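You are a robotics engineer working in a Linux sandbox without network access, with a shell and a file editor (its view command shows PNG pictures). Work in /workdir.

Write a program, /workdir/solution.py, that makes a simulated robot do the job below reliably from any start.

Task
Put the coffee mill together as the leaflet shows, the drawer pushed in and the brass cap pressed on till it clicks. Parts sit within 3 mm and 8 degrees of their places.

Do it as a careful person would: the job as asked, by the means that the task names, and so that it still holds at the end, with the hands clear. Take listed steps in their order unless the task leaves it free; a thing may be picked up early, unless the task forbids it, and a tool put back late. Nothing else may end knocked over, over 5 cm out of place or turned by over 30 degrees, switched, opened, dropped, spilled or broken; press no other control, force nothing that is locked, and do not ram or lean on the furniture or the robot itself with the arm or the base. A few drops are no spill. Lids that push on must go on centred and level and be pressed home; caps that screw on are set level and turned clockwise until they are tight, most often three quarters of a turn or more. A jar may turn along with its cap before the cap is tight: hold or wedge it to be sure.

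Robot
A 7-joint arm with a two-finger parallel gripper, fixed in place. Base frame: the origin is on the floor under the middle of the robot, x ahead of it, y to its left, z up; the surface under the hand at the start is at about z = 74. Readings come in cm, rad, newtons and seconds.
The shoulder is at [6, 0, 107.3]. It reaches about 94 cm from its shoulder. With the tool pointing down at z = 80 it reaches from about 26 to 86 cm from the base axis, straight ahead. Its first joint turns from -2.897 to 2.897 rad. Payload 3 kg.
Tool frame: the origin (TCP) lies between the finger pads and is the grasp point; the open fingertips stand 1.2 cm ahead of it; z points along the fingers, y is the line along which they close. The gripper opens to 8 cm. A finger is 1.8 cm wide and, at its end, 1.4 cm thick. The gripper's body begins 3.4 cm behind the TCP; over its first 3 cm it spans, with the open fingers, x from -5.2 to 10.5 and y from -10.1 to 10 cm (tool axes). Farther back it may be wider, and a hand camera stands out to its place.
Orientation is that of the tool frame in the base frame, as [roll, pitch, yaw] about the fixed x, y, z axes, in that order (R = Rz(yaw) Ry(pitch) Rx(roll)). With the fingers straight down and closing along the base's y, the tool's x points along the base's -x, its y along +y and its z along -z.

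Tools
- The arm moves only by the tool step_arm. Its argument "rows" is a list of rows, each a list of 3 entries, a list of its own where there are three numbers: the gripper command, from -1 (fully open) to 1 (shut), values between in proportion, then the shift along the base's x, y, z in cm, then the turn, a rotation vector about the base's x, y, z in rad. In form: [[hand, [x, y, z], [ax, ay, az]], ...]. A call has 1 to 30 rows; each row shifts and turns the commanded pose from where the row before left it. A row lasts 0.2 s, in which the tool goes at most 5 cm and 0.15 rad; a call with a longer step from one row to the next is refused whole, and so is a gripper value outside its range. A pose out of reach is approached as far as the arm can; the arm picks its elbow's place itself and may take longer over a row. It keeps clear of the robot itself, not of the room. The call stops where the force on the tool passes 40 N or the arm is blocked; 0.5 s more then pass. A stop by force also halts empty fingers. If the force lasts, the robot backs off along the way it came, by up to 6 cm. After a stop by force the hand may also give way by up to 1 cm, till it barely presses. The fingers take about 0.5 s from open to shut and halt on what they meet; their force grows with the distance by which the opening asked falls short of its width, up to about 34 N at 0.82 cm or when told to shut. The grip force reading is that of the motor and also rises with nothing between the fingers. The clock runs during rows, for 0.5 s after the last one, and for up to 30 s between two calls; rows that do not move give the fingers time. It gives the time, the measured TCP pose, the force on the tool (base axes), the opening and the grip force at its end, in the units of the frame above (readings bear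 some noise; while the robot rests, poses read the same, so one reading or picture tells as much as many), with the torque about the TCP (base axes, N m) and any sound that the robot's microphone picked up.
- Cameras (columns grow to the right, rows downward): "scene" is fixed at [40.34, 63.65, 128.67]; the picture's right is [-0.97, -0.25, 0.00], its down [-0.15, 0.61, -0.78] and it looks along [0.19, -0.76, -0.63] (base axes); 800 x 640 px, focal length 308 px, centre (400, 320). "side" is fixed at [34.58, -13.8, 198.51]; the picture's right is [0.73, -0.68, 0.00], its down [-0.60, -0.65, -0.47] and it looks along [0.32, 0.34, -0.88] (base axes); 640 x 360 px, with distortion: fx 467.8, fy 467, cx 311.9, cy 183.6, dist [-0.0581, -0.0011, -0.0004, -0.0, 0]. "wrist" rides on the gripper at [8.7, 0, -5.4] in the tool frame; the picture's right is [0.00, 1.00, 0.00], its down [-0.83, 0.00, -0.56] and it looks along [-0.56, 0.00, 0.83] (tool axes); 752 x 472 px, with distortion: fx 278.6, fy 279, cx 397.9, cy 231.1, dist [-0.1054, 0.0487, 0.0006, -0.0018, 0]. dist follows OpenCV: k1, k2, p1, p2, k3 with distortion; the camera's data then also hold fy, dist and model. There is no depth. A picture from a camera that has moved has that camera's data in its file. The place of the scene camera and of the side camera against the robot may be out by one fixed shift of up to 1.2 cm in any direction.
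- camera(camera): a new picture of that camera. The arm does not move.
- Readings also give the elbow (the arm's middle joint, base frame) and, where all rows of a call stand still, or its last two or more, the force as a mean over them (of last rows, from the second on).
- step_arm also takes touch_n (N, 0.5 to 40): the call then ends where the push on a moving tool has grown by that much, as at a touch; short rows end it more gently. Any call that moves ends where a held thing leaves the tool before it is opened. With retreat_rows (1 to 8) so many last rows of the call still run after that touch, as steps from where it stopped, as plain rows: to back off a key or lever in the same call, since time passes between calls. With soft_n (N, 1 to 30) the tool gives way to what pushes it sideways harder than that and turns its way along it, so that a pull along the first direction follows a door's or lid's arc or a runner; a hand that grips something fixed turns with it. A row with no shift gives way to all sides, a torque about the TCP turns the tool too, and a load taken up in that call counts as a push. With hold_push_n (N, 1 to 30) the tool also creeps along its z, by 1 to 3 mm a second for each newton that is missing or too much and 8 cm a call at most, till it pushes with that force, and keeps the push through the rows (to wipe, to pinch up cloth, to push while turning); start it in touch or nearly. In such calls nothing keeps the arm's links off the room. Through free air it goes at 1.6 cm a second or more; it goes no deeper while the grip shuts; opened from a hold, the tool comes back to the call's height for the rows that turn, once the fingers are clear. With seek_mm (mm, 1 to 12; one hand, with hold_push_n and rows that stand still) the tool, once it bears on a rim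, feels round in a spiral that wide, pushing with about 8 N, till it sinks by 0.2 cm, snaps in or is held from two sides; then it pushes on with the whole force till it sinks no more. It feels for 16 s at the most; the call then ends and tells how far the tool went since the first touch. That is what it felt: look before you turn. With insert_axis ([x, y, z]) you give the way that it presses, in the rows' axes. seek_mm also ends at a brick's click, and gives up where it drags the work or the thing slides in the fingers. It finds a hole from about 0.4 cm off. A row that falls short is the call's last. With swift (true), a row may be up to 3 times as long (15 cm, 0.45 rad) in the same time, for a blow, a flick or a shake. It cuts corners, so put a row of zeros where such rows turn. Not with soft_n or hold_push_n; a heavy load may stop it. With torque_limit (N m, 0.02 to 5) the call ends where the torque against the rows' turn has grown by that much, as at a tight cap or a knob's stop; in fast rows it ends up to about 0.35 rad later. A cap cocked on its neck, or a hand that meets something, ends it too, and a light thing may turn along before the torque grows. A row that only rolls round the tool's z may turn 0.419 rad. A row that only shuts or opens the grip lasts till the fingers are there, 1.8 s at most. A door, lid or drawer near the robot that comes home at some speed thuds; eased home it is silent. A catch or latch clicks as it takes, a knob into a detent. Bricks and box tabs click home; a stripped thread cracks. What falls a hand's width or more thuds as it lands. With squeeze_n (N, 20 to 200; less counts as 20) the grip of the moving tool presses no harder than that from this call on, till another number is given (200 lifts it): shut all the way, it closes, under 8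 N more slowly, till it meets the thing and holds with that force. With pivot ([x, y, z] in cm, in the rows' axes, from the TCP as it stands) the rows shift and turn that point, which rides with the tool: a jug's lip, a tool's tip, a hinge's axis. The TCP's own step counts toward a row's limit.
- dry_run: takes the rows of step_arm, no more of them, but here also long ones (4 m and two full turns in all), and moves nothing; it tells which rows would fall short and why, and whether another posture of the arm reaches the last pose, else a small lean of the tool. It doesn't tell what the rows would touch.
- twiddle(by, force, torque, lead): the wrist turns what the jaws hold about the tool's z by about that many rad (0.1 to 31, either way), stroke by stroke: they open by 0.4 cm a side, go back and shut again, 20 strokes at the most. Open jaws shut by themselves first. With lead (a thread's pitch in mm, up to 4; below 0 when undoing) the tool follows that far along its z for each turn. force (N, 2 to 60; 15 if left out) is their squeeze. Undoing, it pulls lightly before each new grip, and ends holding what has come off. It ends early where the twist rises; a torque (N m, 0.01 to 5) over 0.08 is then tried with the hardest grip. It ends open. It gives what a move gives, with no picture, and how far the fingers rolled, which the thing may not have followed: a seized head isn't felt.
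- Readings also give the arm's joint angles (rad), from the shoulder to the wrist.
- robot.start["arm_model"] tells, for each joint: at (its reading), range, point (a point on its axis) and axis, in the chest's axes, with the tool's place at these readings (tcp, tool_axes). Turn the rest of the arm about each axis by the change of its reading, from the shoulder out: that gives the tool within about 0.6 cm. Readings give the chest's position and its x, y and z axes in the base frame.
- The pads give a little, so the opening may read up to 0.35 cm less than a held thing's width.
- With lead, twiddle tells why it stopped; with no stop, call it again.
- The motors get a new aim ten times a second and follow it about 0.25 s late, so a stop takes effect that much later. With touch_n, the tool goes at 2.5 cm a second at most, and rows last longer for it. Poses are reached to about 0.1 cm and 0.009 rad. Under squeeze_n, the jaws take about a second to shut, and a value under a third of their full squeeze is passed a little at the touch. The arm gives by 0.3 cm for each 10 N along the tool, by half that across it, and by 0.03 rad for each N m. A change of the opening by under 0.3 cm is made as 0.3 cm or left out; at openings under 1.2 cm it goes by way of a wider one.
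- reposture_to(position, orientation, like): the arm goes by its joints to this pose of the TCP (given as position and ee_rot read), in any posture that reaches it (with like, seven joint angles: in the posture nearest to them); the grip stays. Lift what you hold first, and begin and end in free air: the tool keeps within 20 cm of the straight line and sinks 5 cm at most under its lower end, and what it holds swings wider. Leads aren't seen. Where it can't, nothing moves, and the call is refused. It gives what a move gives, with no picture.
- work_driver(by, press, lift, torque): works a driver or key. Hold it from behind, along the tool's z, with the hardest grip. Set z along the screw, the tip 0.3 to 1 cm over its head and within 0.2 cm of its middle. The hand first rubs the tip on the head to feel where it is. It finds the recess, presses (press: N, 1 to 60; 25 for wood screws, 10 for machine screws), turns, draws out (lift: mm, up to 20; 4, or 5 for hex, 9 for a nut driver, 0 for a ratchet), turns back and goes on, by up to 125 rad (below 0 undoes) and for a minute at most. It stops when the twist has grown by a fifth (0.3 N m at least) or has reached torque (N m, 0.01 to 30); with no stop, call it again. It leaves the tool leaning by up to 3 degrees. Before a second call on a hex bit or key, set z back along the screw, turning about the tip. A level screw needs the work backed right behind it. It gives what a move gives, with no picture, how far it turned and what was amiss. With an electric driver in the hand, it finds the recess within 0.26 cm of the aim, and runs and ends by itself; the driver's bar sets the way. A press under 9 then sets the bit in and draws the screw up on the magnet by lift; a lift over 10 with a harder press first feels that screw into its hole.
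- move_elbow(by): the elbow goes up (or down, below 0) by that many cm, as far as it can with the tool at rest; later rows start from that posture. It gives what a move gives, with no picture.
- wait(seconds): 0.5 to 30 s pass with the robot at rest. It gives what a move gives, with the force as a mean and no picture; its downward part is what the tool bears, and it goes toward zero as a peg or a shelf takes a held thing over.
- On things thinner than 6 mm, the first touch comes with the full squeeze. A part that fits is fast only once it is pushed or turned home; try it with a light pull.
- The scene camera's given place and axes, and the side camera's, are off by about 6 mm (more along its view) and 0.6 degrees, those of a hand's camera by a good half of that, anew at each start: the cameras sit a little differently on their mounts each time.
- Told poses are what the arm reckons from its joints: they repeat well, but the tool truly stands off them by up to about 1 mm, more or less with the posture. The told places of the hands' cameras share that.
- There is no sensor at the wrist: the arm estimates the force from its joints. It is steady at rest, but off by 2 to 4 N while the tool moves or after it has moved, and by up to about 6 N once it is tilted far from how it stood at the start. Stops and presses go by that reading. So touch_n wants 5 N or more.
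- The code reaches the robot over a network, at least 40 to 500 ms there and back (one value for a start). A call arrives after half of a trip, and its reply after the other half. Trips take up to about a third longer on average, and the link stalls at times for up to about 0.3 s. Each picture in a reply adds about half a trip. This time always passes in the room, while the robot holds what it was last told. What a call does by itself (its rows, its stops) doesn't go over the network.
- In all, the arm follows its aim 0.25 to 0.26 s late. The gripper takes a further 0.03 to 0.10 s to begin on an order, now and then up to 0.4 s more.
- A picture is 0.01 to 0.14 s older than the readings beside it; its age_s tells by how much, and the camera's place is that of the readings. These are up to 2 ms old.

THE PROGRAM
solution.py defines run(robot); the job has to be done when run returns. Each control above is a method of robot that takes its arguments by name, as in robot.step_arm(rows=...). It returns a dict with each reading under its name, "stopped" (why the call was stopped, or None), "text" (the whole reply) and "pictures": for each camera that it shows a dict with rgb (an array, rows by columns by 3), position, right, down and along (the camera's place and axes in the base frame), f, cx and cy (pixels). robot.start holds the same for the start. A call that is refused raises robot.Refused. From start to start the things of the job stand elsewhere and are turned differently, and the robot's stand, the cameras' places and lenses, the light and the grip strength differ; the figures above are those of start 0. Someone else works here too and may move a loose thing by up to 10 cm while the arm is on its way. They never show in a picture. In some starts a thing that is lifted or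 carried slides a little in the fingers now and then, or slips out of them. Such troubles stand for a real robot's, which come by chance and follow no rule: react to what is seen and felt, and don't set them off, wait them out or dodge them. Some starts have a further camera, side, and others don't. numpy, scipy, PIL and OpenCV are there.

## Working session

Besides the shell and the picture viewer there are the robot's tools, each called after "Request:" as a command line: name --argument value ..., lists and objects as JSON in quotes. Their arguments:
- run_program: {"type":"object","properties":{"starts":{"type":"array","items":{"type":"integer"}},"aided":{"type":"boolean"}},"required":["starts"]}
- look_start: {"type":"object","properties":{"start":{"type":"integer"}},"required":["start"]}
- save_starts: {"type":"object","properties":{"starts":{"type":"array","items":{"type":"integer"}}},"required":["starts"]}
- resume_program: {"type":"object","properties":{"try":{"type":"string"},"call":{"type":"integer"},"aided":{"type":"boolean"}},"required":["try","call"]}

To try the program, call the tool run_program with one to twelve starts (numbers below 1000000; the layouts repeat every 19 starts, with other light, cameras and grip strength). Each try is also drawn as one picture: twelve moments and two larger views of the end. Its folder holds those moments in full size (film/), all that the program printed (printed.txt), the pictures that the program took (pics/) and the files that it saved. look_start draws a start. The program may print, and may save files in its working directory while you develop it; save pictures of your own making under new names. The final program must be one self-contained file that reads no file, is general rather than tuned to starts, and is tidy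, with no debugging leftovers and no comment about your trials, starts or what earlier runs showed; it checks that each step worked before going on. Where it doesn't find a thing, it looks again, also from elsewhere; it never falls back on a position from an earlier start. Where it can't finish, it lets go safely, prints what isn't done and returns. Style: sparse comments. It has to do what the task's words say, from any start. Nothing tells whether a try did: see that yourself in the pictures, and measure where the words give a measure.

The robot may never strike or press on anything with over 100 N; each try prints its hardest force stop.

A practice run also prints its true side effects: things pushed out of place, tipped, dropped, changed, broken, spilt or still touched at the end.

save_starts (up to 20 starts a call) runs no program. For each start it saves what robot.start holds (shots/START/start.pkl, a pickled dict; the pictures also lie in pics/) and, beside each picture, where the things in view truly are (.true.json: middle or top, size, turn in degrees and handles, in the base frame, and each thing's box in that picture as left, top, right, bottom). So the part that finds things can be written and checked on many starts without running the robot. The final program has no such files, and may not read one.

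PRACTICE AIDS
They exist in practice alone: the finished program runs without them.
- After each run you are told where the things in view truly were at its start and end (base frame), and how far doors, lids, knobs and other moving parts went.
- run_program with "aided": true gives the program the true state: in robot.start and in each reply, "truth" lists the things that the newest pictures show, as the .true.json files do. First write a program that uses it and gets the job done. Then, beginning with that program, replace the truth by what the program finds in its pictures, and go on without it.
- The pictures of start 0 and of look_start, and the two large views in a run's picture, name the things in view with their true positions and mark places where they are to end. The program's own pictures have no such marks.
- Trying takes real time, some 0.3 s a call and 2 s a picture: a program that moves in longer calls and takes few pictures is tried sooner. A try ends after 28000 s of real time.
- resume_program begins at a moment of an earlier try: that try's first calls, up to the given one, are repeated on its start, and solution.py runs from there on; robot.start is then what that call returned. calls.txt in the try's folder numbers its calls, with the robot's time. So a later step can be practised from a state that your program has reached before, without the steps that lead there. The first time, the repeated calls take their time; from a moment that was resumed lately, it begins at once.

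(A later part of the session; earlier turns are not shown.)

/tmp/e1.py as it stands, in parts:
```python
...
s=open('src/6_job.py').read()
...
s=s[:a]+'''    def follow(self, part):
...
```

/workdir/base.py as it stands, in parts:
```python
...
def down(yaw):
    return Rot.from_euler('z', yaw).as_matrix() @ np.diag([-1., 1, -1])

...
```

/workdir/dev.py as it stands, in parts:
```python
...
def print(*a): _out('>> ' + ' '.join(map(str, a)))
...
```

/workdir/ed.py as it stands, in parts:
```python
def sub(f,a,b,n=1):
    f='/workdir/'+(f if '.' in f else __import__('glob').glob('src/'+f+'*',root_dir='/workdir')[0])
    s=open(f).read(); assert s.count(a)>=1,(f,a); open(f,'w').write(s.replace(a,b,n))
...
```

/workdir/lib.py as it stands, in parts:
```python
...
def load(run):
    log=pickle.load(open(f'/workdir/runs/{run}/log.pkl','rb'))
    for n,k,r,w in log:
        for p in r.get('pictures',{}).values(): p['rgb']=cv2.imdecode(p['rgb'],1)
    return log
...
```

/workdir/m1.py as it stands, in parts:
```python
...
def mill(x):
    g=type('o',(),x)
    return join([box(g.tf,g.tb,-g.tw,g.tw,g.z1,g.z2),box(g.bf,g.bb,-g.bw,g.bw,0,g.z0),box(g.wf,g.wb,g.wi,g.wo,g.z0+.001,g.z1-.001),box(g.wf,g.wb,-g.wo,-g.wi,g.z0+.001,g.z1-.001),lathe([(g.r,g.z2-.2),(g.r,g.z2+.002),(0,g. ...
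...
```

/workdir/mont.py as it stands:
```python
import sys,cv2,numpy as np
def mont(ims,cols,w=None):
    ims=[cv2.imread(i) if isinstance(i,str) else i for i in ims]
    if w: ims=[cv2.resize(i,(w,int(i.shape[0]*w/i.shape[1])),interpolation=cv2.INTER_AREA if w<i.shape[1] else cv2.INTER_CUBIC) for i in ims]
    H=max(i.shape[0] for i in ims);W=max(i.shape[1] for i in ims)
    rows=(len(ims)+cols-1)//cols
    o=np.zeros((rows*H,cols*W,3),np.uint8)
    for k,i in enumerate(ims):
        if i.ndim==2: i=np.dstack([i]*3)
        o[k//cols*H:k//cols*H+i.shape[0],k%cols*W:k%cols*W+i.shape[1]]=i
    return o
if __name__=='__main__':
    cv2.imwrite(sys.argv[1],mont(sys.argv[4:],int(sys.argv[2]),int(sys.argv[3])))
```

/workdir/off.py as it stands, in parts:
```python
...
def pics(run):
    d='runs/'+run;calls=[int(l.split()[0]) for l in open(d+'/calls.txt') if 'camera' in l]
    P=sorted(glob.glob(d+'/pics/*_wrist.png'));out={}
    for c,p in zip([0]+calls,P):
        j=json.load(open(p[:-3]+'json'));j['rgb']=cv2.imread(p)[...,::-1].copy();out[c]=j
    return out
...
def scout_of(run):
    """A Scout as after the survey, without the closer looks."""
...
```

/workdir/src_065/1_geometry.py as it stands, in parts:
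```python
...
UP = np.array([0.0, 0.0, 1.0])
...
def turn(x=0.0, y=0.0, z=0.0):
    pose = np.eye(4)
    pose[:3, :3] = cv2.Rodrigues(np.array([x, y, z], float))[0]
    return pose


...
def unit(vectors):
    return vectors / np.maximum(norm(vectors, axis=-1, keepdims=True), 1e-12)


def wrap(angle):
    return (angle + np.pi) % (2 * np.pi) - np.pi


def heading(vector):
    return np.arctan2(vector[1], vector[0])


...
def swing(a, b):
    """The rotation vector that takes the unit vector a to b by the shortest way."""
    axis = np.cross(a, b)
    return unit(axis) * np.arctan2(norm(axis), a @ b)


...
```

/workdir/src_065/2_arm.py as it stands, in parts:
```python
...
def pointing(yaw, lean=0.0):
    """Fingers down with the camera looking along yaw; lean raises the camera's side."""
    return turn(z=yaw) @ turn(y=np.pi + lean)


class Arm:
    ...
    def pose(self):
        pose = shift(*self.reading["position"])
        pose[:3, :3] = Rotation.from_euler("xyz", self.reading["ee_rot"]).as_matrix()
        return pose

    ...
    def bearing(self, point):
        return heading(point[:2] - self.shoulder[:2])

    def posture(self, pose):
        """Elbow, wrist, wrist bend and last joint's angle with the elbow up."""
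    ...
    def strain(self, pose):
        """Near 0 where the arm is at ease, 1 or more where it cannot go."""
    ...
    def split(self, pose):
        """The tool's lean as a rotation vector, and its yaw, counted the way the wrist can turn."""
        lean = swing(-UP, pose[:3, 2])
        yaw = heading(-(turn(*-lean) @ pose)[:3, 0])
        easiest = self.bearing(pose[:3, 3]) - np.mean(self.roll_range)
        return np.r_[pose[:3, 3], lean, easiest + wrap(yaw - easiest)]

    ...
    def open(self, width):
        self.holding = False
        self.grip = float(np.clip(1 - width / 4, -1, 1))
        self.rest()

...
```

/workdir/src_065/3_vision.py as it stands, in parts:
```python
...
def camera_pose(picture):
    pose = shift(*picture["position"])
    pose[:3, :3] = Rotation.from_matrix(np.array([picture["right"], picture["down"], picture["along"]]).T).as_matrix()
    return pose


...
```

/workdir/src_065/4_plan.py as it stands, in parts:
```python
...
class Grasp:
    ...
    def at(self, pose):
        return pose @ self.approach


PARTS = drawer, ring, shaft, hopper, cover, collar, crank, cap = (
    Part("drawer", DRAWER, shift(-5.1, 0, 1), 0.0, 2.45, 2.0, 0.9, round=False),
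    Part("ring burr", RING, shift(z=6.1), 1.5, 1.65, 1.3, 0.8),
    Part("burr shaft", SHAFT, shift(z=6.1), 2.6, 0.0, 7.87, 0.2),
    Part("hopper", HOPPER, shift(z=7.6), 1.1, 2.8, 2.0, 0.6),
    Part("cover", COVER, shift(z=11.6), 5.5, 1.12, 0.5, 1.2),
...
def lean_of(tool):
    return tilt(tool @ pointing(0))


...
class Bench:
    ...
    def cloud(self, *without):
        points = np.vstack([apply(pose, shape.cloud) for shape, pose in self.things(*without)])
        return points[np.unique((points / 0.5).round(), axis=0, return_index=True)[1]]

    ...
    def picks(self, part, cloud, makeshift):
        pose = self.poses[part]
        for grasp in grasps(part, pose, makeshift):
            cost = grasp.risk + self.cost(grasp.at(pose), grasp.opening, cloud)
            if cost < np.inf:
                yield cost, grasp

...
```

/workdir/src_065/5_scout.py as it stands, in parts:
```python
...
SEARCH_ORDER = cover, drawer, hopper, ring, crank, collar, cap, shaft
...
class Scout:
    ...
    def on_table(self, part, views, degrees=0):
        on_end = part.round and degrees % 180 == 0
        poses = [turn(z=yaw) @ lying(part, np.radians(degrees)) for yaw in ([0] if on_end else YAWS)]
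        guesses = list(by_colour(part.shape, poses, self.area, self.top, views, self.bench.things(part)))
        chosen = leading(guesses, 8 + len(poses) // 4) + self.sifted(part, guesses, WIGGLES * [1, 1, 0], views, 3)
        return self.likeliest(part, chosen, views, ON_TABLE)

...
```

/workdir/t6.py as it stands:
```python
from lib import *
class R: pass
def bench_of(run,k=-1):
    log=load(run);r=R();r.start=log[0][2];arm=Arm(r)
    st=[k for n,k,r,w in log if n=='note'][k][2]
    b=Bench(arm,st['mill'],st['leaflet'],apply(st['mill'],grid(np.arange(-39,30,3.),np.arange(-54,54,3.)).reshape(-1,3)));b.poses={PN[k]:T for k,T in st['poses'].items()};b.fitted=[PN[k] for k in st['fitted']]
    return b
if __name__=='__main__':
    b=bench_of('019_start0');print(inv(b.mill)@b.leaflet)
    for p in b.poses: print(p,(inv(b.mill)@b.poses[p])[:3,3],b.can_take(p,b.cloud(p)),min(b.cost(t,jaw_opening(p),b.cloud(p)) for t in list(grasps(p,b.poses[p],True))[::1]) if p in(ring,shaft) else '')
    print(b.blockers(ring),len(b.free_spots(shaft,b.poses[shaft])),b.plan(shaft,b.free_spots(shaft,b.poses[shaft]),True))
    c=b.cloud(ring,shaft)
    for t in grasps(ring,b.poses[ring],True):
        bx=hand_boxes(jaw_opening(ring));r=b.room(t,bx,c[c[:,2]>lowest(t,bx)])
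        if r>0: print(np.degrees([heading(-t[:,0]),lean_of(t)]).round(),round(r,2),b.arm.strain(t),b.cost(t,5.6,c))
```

```bash
cd /workdir && cat off.py lib.py dev.py ed.py; ls runs/066_start5016/pics | tail -12; ls runs/066_start5010/pics | tail -12
```

```text
from lib import *
import time
def pics(run):
    d='runs/'+run;calls=[int(l.split()[0]) for l in open(d+'/calls.txt') if 'camera' in l]
    P=sorted(glob.glob(d+'/pics/*_wrist.png'));out={}
    for c,p in zip([0]+calls,P):
        j=json.load(open(p[:-3]+'json'));j['rgb']=cv2.imread(p)[...,::-1].copy();out[c]=j
    return out
class FakeArm: pass
def scout_of(run):
    """A Scout as after the survey, without the closer looks."""
    P=pics(run);C=camera_pose(P[0]);sc=Scout.__new__(Scout)
    # the start pose is fingers down; the camera's place in the tool is about (8.7, 0, -5.4)
    T=pointing(heading(C[:3,2]));T[:3,3]=C[:3,3]-T[:3,:3]@[8.7,0,-5.35];sc.to_tool=inv(C)@T;sc.mount=np.eye(4)
    view=lambda c,op=8.0:View(P[c],sc.mount,camera_pose(P[c])@sc.to_tool,op)
    ks=sorted(P)[2:11];V=[view(c) for c in ks]
    M=recognise_mill(V[0])[1];s,mill=sc.calibrate(shift(z=TABLE-M[2,3])@M,V)
    sc.area = apply(mill, grid(np.arange(-40, 30, 0.5), np.arange(-54, 54, 0.5)))
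    sc.bare = apply(mill, grid(np.arange(-28, 15, 1.5), np.arange(-44, 44, 1.5)).reshape(-1, 3))
    for v in V: v.balance(sc.bare,[(MILL,mill)])
    leaflet=find_leaflet(mill,V)
    x, y, _ = np.moveaxis(apply(inv(leaflet), sc.area), -1, 0)
    sc.top = table_top(sc.area, V, [(MILL, mill), (LEAFLET, leaflet)]) & ((x < 1) | (abs(y) > 24))
    sc.bench=Bench(None,mill,leaflet,sc.area[2::6, ::6][sc.top[2::6, ::6]])
    def look(c,op=8.0):
        v=view(c,op);v.balance(sc.bare,sc.bench.things());return v
    return sc,V,look,s
def show(sc,part,T,V):
    o=sc.bench.things(part)
    return '%s tilt %3.0f r%.2f a%.2f c%.2f x%.2f'%(apply(T,part.shape.middle).round(1),np.degrees(tilt(T)),sc.rating(part,T,V),agreement(part.shape,T,V,o),colouring(part.shape,T,V,o),exposure(part.shape,T,V,o)) if T is not None else 'none'
import glob,pickle,sys,os
_src=''.join(open(f).read() for f in sorted(glob.glob('/workdir/src/*.py')))
exec(compile(_src,'SRC','exec'))
open('/tmp/SRC.py','w').write(_src)
from mont import mont
def note(*a): pass
np.set_printoptions(precision=3,suppress=True,linewidth=170)
def load(run):
    log=pickle.load(open(f'/workdir/runs/{run}/log.pkl','rb'))
    for n,k,r,w in log:
        for p in r.get('pictures',{}).values(): p['rgb']=cv2.imdecode(p['rgb'],1)
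    return log
def views_of(log,mount=np.eye(4)):
    out=[];last=None
    for n,k,r,w in log:
        if 'position' in r: last=r
        if 'wrist' in r.get('pictures',{}):
            T=shift(*last['position']);T[:3,:3]=Rotation.from_euler('xyz',last['ee_rot']).as_matrix()
            C=camera_pose(r['pictures']['wrist'])
            if not out: tt=inv(C)@T
            v=View(r['pictures']['wrist'],mount,C@tt,last['opening']);v.truth=r.get('truth');v.opening=last['opening'];v.where=w;out.append(v)
    return out
SH={'mill drawer':DRAWER,'ring burr':RING,'burr shaft':SHAFT,'brass hopper':HOPPER,'copper cover':COVER,'black collar':COLLAR,'crank':CRANK,'brass cap':CAP}
def truepose(t):
    c=t['centre'];z=t['foot_top_z'][0];y=np.radians(t['yaw'])
    if t['name']=='mill drawer': return shift(c[0],c[1],z)@turn(z=y+QUARTER)@shift(-3.2)
    if t['name']=='crank': return shift(c[0],c[1],z)@turn(z=y)@shift(-3.42)
    return shift(c[0],c[1],z)@turn(z=y)
def alltruth(log):
    d={}
    for n,k,r,w in log:
        for t in r.get('truth',[]) or []:
            if t['name'] in SH: d.setdefault(t['name'],t)
    return d
def draw(v,items,S=1,img=None,col=(0,255,0)):
    if img is None: img=cv2.resize(np.clip(v.image,0,255).astype(np.uint8)[...,::-1],None,fx=S,fy=S,interpolation=cv2.INTER_CUBIC)
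    for sh,T in items:
        p,_=v.outline(sh,T,[],spacing=2.5/S)
        if len(p):
            for q in v.project(apply(T,p)): cv2.circle(img,(int((q[0]+.5)*S),int((q[1]+.5)*S)),0 if S==1 else 1,col,-1)
    return img
def survey(s):
    log=load(f'{"008" if s<10 else "009" if s<18 else "016"}_start{s}')
    _,M,mount=[k for n,k,r,w in log if n=='note'][0]
    return log,M,mount,views_of(log,mount)[1:],alltruth(log)
import json
def shot(s):
    d={}
    for f in glob.glob(f'/workdir/shots/{s}/**/*.true.json',recursive=True):
        j=json.load(open(f))
        for t in (j if isinstance(j,list) else j.get('things',j)): d[t['name']]=t
    return pickle.load(open(f'/workdir/shots/{s}/start.pkl','rb')),d

PN={p.name:p for p in PARTS}
def events(run,recal=False):
    """(name, part, state, views so far, call number)"""
    log=load(run);st=[k for n,k,r,w in log if n=='note'];mount=st[0][2]['mount']
    if recal:
        Mx,c=fit(MILL,st[0][2]['mill'],views_of(log,mount)[2:11],(1,1,.02,0,0,.1,.4,.4,.4,.01,.01,.01),reach=.2);mount=mount@c;print(run,c[:3,3],rotvec(c),Mx[:3,3],np.degrees(heading(Mx[:,0])).round(2))
    V=views_of(log,mount);out=[];nv=0;i=-1
    for n,k,r,w in log:
        if n=='note': out.append((k[0],k[1],k[2],V[:nv],i))
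        else:
            i+=1
            if 'wrist' in r.get('pictures',{}): V[nv].n=i;nv+=1
    return out
def crop(v,items,S=4,pad=14,around=None,cols=((0,255,0),(0,0,255),(255,0,255))):
    sh,T=around or items[0];px=v.project(apply(T,sh.points));a=np.maximum(px.min(0)-pad,0).astype(int)*S;b=np.minimum(px.max(0)+pad,v.size).astype(int)*S
    img=cv2.resize((255*(np.clip(v.image,0,255)/255)**.7).astype(np.uint8)[...,::-1],None,fx=S,fy=S,interpolation=cv2.INTER_CUBIC)
    for it,c in zip(items,cols):
        p,_=v.outline(*it,[],spacing=2.5)
        for q in v.project(apply(it[1],p)): cv2.circle(img,(int((q[0]+.5)*S),int((q[1]+.5)*S)),1,c,-1)
    return img[a[1]:b[1],a[0]:b[0]]
def row(ims,h):
    return np.hstack([cv2.resize(i,(max(1,int(i.shape[1]*h/i.shape[0])),h),interpolation=cv2.INTER_AREA) for i in ims])


# ---- development wrapper ----
import pickle as _pickle, time as _time, sys as _sys, traceback as _tb
import warnings as _w; _w.filterwarnings('ignore', 'Gimbal')
class _Rec:
    def __init__(s, robot):
        s._r = robot; s.Refused = robot.Refused; s.start = robot.start; s.log = [('start', {}, s._pack(robot.start), '')]
    def _pack(s, r):
        r = dict(r); r['pictures'] = {k: dict(p, rgb=cv2.imencode('.png', p['rgb'])[1]) for k, p in r.get('pictures', {}).items()}
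        return r
    def __getattr__(s, name):
        def call(**kw):
            if _ncalls() > globals().get('_MAXCALLS', 1000): raise KeyboardInterrupt
            r = getattr(s._r, name)(**kw)
            f = _sys._getframe(1); where = []
            while f and f.f_code.co_name != 'run':
                where.append(f.f_code.co_name); f = f.f_back
            s.log.append((name, kw, s._pack(r), '<'.join(where)))
            return r
        return call
_run = run
def _note(*a):
    _rec.log.append(('note', a, {}, ''))
def note(*a): _out('   ~' + ' '.join(_fmt(x) for x in a))
def _fmt(x):
    if isinstance(x, Part): return x.name
    if isinstance(x, View): return 'V'
    if isinstance(x, Shape): return 'S'
    if isinstance(x, Grasp): return _fmt(x.tool) + ' w%.2f o%.1f r%.1f' % (x.width, x.opening, x.risk)
    if isinstance(x, list) and (len(x) > 4 or x and isinstance(x[0], np.ndarray)): return '..'
    if isinstance(x, np.ndarray) and x.shape == (4, 4):
        return '[%.2f %.2f %.2f|%.1f %.1f %.1f]' % (*x[:3, 3], *Rotation.from_matrix(x[:3, :3]).as_euler('xyz', True))
    if isinstance(x, (tuple, list, np.ndarray)): return '(' + ' '.join(_fmt(y) for y in x) + ')'
    if isinstance(x, (float, np.floating)): return '%.2f' % x
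    return str(x)
_lines = []
def _out(t): _lines.append(t)
_print = print
def print(*a): _out('>> ' + ' '.join(map(str, a)))
def _ncalls(): return sum(e[0] != 'note' for e in _rec.log) - 1
def _trace(cls, *names):
    for name in names:
        if not hasattr(cls, name): continue
        def make(name, f):
            def g(self, *a, **k):
                n0 = _ncalls(); h0 = getattr(self, 'held', None)
                try:
                    r = f(self, *a, **k)
                except Exception as e:
                    _out(f'#{n0}-{_ncalls()} {name}{_fmt(a)} RAISED {e!r}'); raise
                b = getattr(self, 'bench', None); sc = getattr(self, 'scout', self)
                extra = ' left %.2f' % self.left(*a[1:3]) if name == 'insert' else ' left %.2f' % self.left(a[0]) if name == 'engage_crank' else ' held ' + _fmt(self.held) if name in ('pick', 'follow') else ' mill ' + _fmt(b.mill) if name == 'locate_mill' else ' rel ' + _fmt(inv(b.mill @ shaft.seat) @ b.poses[shaft]) if name == 'locate_shaft' and shaft in b.fitted else ' rel ' + _fmt(inv(b.mill @ a[0].seat) @ r[1]) + ' agr %.2f col %.2f' % (agreement(a[0].shape, r[1], a[1], b.things(a[0])), colouring(a[0].shape, r[1], a[1], b.things(a[0]))) if name == 'on_mill' else ''
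                if name == 'follow': extra += ' moved %.2f' % norm(apply(self.held - h0, a[0].shape.skin[:50]), axis=1).max()
                if name == 'find' and r: T = b.poses[a[0]]; extra += ' at %.1f,%.1f,%.1f/%.0f' % (*apply(inv(b.mill) @ T, a[0].shape.middle), np.degrees(tilt(T)))
                _out(f'#{n0}-{_ncalls()} {name}{_fmt(a)} -> {_fmt(r)}{extra}')
                if b is not None and hasattr(b, 'poses'):
                    _note(name, str(a[0]) if a and isinstance(a[0], Part) else '', dict(mill=b.mill, leaflet=b.leaflet, mount=sc.mount, held=getattr(self, 'held', None), poses={p.name: T for p, T in b.poses.items()}, fitted=[p.name for p in b.fitted]))
                return r
            return g
        setattr(cls, name, make(name, getattr(cls, name)))
_trace(Scout, 'find_mill', 'on_table', 'fallen', 'on_mill', 'find', 'locate', 'locate_mill', 'locate_shaft', 'inspect')
_trace(Bench, 'next_move')
_trace(Job, 'pick', 'follow', 'insert', 'put_down', 'engage_crank', 'press_cap', 'assemble', 'put_back', 'push_drawer')
def run(robot):
    global _rec
    _rec = _Rec(robot); t = _time.process_time()
    try:
        _run(_rec)
    except KeyboardInterrupt:
        print('cut')
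    except Exception:
        print(_tb.format_exc())
    finally:
        print('cpu %.0f' % (_time.process_time() - t))
        open('trace.txt', 'w').write('\n'.join(_lines) + '\n')
        _print(' | '.join(l[3:][:60].replace(' is in place.', '').replace(' slipped out of the fingers.', '!').replace('The ', '') for l in _lines if l.startswith('>> '))[-400:])
        _pickle.dump(_rec.log, open('log.pkl', 'wb'))
def sub(f,a,b,n=1):
    f='/workdir/'+(f if '.' in f else __import__('glob').glob('src/'+f+'*',root_dir='/workdir')[0])
    s=open(f).read(); assert s.count(a)>=1,(f,a); open(f,'w').write(s.replace(a,b,n))
def cut(f,a,b,new):
    import glob
    f=glob.glob('/workdir/src/'+f+'*')[0];s=open(f).read();i=s.index(a);j=s.index(b,i);open(f,'w').write(s[:i]+new+s[j:])
172_wrist.json
172_wrist.png
175_wrist.json
175_wrist.png
182_wrist.json
182_wrist.png
186_wrist.json
186_wrist.png
192_wrist.json
192_wrist.png
194_wrist.json
194_wrist.png
354_wrist.json
354_wrist.png
358_wrist.json
358_wrist.png
363_wrist.json
363_wrist.png
369_wrist.json
369_wrist.png
371_wrist.json
371_wrist.png
382_wrist.json
382_wrist.png
```

```bash
cd /workdir && cat > t32.py <<'E'
from off import *
class R:
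    start=pickle.load(open('shots/0/start.pkl','rb'))
arm=Arm(R())
for run,lo in (('066_start5016',155),('066_start5010',310)):
    P=pics(run);C=camera_pose(P[0])
    T=pointing(heading(C[:3,2]));T[:3,3]=C[:3,3]-T[:3,:3]@[8.7,0,-5.35];tt=inv(C)@T
    for c in sorted(P):
        if c>=lo:
            T=camera_pose(P[c])@tt
            e,w,b,r=arm.posture(T);s=arm.split(T)
            print(run,c,T[:3,3],'z',T[:3,2],'x',T[:3,0],'lean %.0f'%np.degrees(lean_of(T)),'bend %.2f roll %.2f'%(b,r),'yaw-bearing %.2f'%(s[-1]-arm.bearing(T[:3,3])),'strain %.2f'%arm.strain(T))
E
python t32.py
```

```text
066_start5016 156 [60.494 33.761 93.852] z [ 0.005  0.001 -1.   ] x [ 0.699 -0.715  0.002] lean 0 bend 1.08 roll -1.79 yaw-bearing 1.79 strain 0.00
066_start5016 161 [85.494 27.422 86.219] z [ 0.34   0.712 -0.614] x [0.259 0.557 0.789] lean 52 bend 0.75 roll 1.72 yaw-bearing -2.34 strain 0.69
066_start5016 163 [85.483 27.397 78.238] z [ 0.34   0.712 -0.614] x [0.26  0.557 0.789] lean 52 bend 0.72 roll 1.68 yaw-bearing -2.34 strain 0.61
066_start5010 312 [ 47.191 -40.127  93.914] z [ 0.002 -0.001 -1.   ] x [-0.747 -0.664 -0.   ] lean 0 bend 0.99 roll -1.50 yaw-bearing 1.50 strain 0.00
066_start5010 315 [ 49.09  -40.68   86.772] z [-0.003 -0.001 -1.   ] x [-0.133 -0.991  0.001] lean 0 bend 0.87 roll -2.19 yaw-bearing 2.19 strain 0.00
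066_start5010 319 [ 49.034 -40.88   86.829] z [-0.002  0.003 -1.   ] x [-0.967  0.255  0.002] lean 0 bend 0.88 roll -0.50 yaw-bearing 0.50 strain 0.00
066_start5010 324 [ 48.915 -40.698  86.682] z [ 0.005  0.    -1.   ] x [0.379 0.925 0.002] lean 0 bend 0.86 roll 1.20 yaw-bearing -1.20 strain 0.00
066_start5010 329 [ 48.698 -41.654  83.498] z [ 0.205  0.334 -0.92 ] x [-0.482 -0.784 -0.392] lean 23 bend 1.04 roll -2.06 yaw-bearing 1.79 strain 0.00
066_start5010 331 [ 48.557 -41.704  75.476] z [ 0.204  0.334 -0.92 ] x [-0.482 -0.784 -0.392] lean 23 bend 0.92 roll -2.10 yaw-bearing 1.80 strain 0.00
066_start5010 342 [ 49.141 -39.953  77.687] z [ 0.828 -0.002 -0.561] x [0.561 0.003 0.828] lean 56 bend 0.65 roll 1.07 yaw-bearing 3.89 strain 0.00
```

View /workdir/runs/066_start5016/film.png

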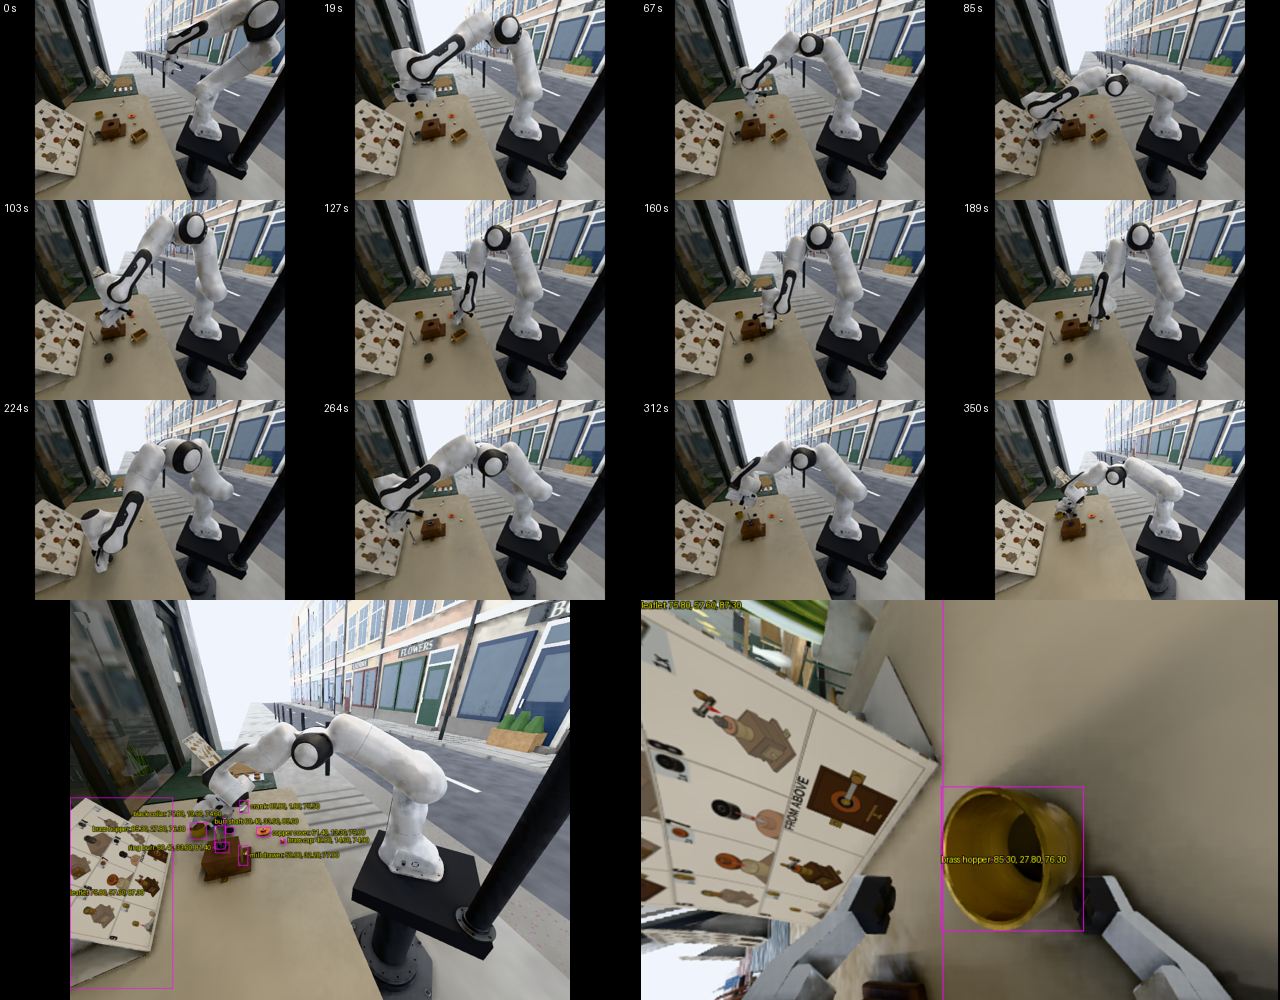

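```bash
cd /workdir && cat tplan.py mkst.py | head -80; ls shots | tr '\n' ' '; nproc
```

```text
from t6 import *
import time
def bench_lay(s):
    M,L,P=pickle.load(open(f'v/lay{s}.pkl','rb'));r=R();r.start,d=shot(s);arm=Arm(r)
    for n in SH:
        if n not in P: P[n]=truepose(d[n])
    b=Bench(arm,M,L,apply(M,grid(np.arange(-39,30,3.),np.arange(-54,54,3.)).reshape(-1,3)))
    b.poses={next(p for p in PARTS if p.shape is SH[n]):T for n,T in P.items()}
    return b
def play(b):
    out=[]
    for part in PARTS[len(b.fitted):]:
        for _ in range(8):
            t=time.time()
            try: p,g,T,fits=b.next_move(part)
            except Failed as e: return out+['FAILED '+str(e)]
            lean=lambda X:int(round(np.degrees(np.arcsin(X[2,0]))))
            txt='%s:%d>%d'%(p.name.split()[-1 if p is not ring else 0],lean(g.at(b.poses[p])),lean(T@g.tool))+(' r%.1f'%g.risk if g.risk else '')+(' tilt%d'%np.degrees(tilt(T)) if tilt(T)>.05 else '')+(' %ds'%(time.time()-t) if time.time()-t>3 else '')
            out.append(txt if fits else '('+txt+')')
            if fits: b.poses[p]=b.mill@p.seat;b.fitted.append(p);break
            b.poses[p]=T if tilt(T)<.05 else shift(*apply(T,p.shape.middle)[:2],TABLE)@turn(z=heading(T[:,0]))@lying(p,0 if tilt(T)<p.steady+.02 else np.radians({shaft:94.7,hopper:82,crank:76,cover:180}.get(p,90) if tilt(T)<2 else 180)*(1 if p.round or T[2,1]>0 else -1))
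        else: return out+['LOOP']
    return out
if __name__=='__main__':
  for s in range(19):
    print(s,' '.join(play(bench_lay(s))),flush=True)
# builds a test program that resumes with a finished mill and straightens it
from off import *
run=sys.argv[1];sc,V,look,score=scout_of(run);b=sc.bench
open('solution.py','w').write(open('/tmp/SRC.py').read()+f'''

def run(robot):
    class W:
        Refused = robot.Refused; start = robot.start
        def __getattr__(s, n):
            def f(**k):
                r = getattr(robot, n)(**k)
                if n == "camera": s.t = ' '.join('%s %.1f,%.1f,%.1f/%d/%d'%(t['name'].split()[-1],*t['centre'],t['tilt'],t['yaw']) for t in r['truth'] if t['centre'][2]>83 and t['name']!='leaflet')
                elif k.get("touch_n") == TOUCH or r.get("heard"): print(r["position"], r["contact_force"], r["opening"], r["stopped"], r.get("heard"))
                return r
            return f
    w = W(); arm = Arm(w); arm.clicked = True
    sc = Scout.__new__(Scout); sc.arm = arm; sc.mount = np.array({sc.mount.tolist()})
    sc.to_tool = inv(camera_pose(robot.camera(camera="wrist")["pictures"]["wrist"])) @ arm.pose
    mill = np.array({b.mill.tolist()})
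    sc.bare = apply(mill, grid(np.arange(-28, 15, 1.5), np.arange(-44, 44, 1.5)).reshape(-1, 3))
    sc.bench = b = Bench(arm, mill, np.array({b.leaflet.tolist()}), np.zeros((1, 3)))
    b.poses = {{p: mill @ p.seat for p in PARTS}}; b.fitted = list(PARTS[:-1])
    job = Job.__new__(Job); job.arm, job.scout, job.bench = arm, sc, b
    sc.inspect(cap); print(b.skew()[0].round(2), np.degrees(b.skew()[1]).round(1), b.straight(0.12), w.t)
    for _ in range(5):
        job.straighten_shaft(); print(b.skew()[0].round(2), np.degrees(b.skew()[1]).round(1), b.straight(0.12), w.t)
    job.withdraw(); robot.wait(seconds=20)
''')
0 1 10 11 118 12 13 14 15 16 17 18 19 2 20 21 22 23 24 25 26 27 28 29 3 30 31 32 33 34 35 36 37 38 4 41 42 5 51 53 54 56 57 6 60 61 7 70 72 73 75 76 79 8 80 89 9 94 95 99 2
```

```bash
cd /workdir && cat t6.py | head -30; cat > t33.py <<'E'
from off import *
def q5(arm,pose):
    elbow,wrist,bend,roll=arm.posture(pose)
    flange=pose[:3,3]-arm.hand_length*pose[:3,2]
    side=unit(flange-wrist);ax6=np.cross(side,pose[:3,2]);ax4=unit(np.cross(UP,wrist-arm.shoulder))
    return np.arccos(np.clip(ax6@ax4,-1,1))
if __name__=='__main__':
    class R: start=pickle.load(open('shots/0/start.pkl','rb'))
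    arm=Arm(R())
    sc,V,look,s=scout_of('066_start5016');b=sc.bench;b.arm=arm
    for p in SEARCH_ORDER:
        s,T=sc.on_table(p,V);b.poses[p]=T;print(p,s,T[:3,3])
    pickle.dump((b.mill,b.leaflet,b.places,{p.name:T for p,T in b.poses.items()}),open('v/b5016.pkl','wb'))
    for p in PARTS[:3]: b.poses[p]=b.mill@p.seat;b.fitted.append(p)
    for c,g in sorted(b.picks(hopper,b.cloud(hopper),False),key=lambda x:x[0])[:25]:
        T=g.at(b.poses[hopper]);_,_,bend,roll=arm.posture(T)
        print('%.2f lean %.0f yaw %.2f bend %.2f roll %.2f q5 %.2f strain %.2f'%(c,np.degrees(np.arcsin(T[2,0])),arm.split(T)[-1]-arm.bearing(T[:3,3]),bend,roll,q5(arm,T),arm.strain(T)))
E
time python t33.py
```

```text
from lib import *
class R: pass
def bench_of(run,k=-1):
    log=load(run);r=R();r.start=log[0][2];arm=Arm(r)
    st=[k for n,k,r,w in log if n=='note'][k][2]
    b=Bench(arm,st['mill'],st['leaflet'],apply(st['mill'],grid(np.arange(-39,30,3.),np.arange(-54,54,3.)).reshape(-1,3)));b.poses={PN[k]:T for k,T in st['poses'].items()};b.fitted=[PN[k] for k in st['fitted']]
    return b
if __name__=='__main__':
    b=bench_of('019_start0');print(inv(b.mill)@b.leaflet)
    for p in b.poses: print(p,(inv(b.mill)@b.poses[p])[:3,3],b.can_take(p,b.cloud(p)),min(b.cost(t,jaw_opening(p),b.cloud(p)) for t in list(grasps(p,b.poses[p],True))[::1]) if p in(ring,shaft) else '')
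    print(b.blockers(ring),len(b.free_spots(shaft,b.poses[shaft])),b.plan(shaft,b.free_spots(shaft,b.poses[shaft]),True))
    c=b.cloud(ring,shaft)
    for t in grasps(ring,b.poses[ring],True):
        bx=hand_boxes(jaw_opening(ring));r=b.room(t,bx,c[c[:,2]>lowest(t,bx)])
        if r>0: print(np.degrees([heading(-t[:,0]),lean_of(t)]).round(),round(r,2),b.arm.strain(t),b.cost(t,5.6,c))
cover 0.4741572747428355 [61.426 13.324 74.006]
drawer 0.5686427908174744 [41.697 32.01  74.004]
hopper 0.4523552651878747 [85.549 27.417 74.004]
ring burr 0.5417942096257597 [66.766 40.89  74.006]
crank 0.43455543281459846 [84.476  5.072 74.004]
collar 0.5089439855960775 [75.81  19.564 73.976]
cap 0.45139249961914646 [52.218 19.891 74.006]
burr shaft 0.38111527269906487 [62.8   45.777 74.004]
1.25 lean -30 yaw 0.28 bend 0.57 roll -0.43 q5 0.22 strain 0.25
1.52 lean -30 yaw 0.54 bend 0.70 roll -0.78 q5 0.38 strain 0.41
1.69 lean -23 yaw 0.28 bend 0.76 roll -0.37 q5 0.15 strain 0.51
1.74 lean -23 yaw 0.02 bend 0.73 roll -0.02 q5 0.01 strain 0.46
1.74 lean 23 yaw 3.16 bend 0.73 roll -3.17 q5 0.01 strain 0.46
2.14 lean -23 yaw 0.54 bend 0.87 roll -0.69 q5 0.26 strain 0.64
2.35 lean -30 yaw 0.80 bend 0.90 roll -1.06 q5 0.47 strain 0.66
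2.69 lean -16 yaw 0.02 bend 0.97 roll -0.02 q5 0.01 strain 0.80
2.69 lean 16 yaw 3.16 bend 0.97 roll -3.16 q5 0.01 strain 0.80
2.74 lean -23 yaw -0.24 bend 0.75 roll 0.32 q5 0.13 strain 0.50
2.74 lean 23 yaw 2.90 bend 0.75 roll -2.82 q5 0.13 strain 0.50
2.86 lean 52 yaw -2.34 bend 0.73 roll 1.69 q5 0.99 strain 0.62
2.87 lean -16 yaw 0.28 bend 1.00 roll -0.33 q5 0.09 strain 0.83
2.94 lean -16 yaw -0.24 bend 1.00 roll 0.28 q5 0.08 strain 0.83
2.94 lean 16 yaw 2.90 bend 1.00 roll -2.86 q5 0.08 strain 0.83
3.09 lean -30 yaw 0.02 bend 0.51 roll -0.03 q5 0.02 strain 0.20
3.12 lean -23 yaw 0.80 bend 1.03 roll -0.97 q5 0.33 strain 0.86
3.40 lean -16 yaw 0.54 bend 1.10 roll -0.62 q5 0.16 strain 0.94
3.55 lean 52 yaw -2.08 bend 1.07 roll 1.59 q5 0.95 strain 0.84
3.60 lean 42 yaw -2.08 bend 1.08 roll 1.71 q5 0.74 strain 0.89
3.76 lean -16 yaw -0.51 bend 1.08 roll 0.58 q5 0.15 strain 0.92
3.76 lean 16 yaw 2.64 bend 1.08 roll -2.56 q5 0.15 strain 0.92
4.06 lean 32 yaw -2.08 bend 1.20 roll 1.85 q5 0.54 strain 1.00
real	0m27.034s
user	0m33.219s
sys	0m0.261s
```

```bash
cd /workdir && python - <<'E'
from ed import sub
sub('2','''        """Whether the shoulder has swung toward its mirrored posture, in which the first joint runs out."""
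        return abs(self.reading["joint angles"][2]) > 1.2
''','''        """Whether the shoulder or the wrist has swung toward its mirrored posture, in which joints run out."""
        joints = self.reading["joint angles"]
        return abs(joints[2]) > 1.2 or abs(joints[4]) > 1.9

    @property
    def yaw(self):
        """The yaw from the arm's bearing, nearest to the present one, at which the fingers can point down."""
        return np.clip(-self.reading["joint angles"][6], 0.5 - self.roll_range[1], -0.5 - self.roll_range[0])
''')
sub('2','''        """The tool's lean as a rotation vector, and its yaw, counted the way the wrist can turn."""
        lean = swing(-UP, pose[:3, 2])
        yaw = heading(-(turn(*-lean) @ pose)[:3, 0])
        easiest = self.bearing(pose[:3, 3]) - np.mean(self.roll_range)
        return np.r_[pose[:3, 3], lean, easiest + wrap(yaw - easiest)]

    def path(self, start, goal, step=3.5, spin=0.12):
        a, b = self.split(start), self.split(goal)
''','''        """The tool's place, its lean as a rotation vector, and its yaw, counted the way the last joint can turn."""
        lean = swing(-UP, pose[:3, 2])
        yaw = heading(-(turn(*-lean) @ pose)[:3, 0])
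        about = self.bearing(pose[:3, 3]) - self.posture(pose)[-1]
        return np.r_[pose[:3, 3], lean, about + wrap(yaw - about)]

    def path(self, start, goal, step=3.5, spin=0.12):
        a, b = self.split(start), self.split(goal)
        if norm((b - a)[:2]) < 8 and abs(wrap(b[6] - a[6])) < 0.5:
            b[6] = a[6] + wrap(b[6] - a[6])
''')
E
grep -n "split(" src/*.py
```

```text
src/2_arm.py:104:    def split(self, pose):
src/2_arm.py:112:        a, b = self.split(start), self.split(goal)
src/2_arm.py:136:        for stage in np.array_split(poses[1:], np.ceil(len(poses) / 14)):
src/4_plan.py:270:            yaw, bearing = self.arm.split(here)[-1], self.arm.bearing(here[:3, 3])
src/4_plan.py:273:                total = first + 0.1 * abs(yaw - bearing) + 0.25 * abs(self.arm.split(there)[-1] - yaw)
src/5_scout.py:245:        yaw = self.arm.split(self.arm.pose)[-1] - self.arm.bearing(self.arm.pose[:3, 3])
src/6_job.py:225:        press = shift(*apply(bench.poses[cap], [0, 0, 1.82 + FINGERTIP])) @ pointing(arm.split(arm.pose)[-1])
src/6_job.py:239:        grip = shift(*apply(bench.poses[cap], [0, 0, 0.4 + FINGERTIP])) @ pointing(arm.split(arm.pose)[-1])
```

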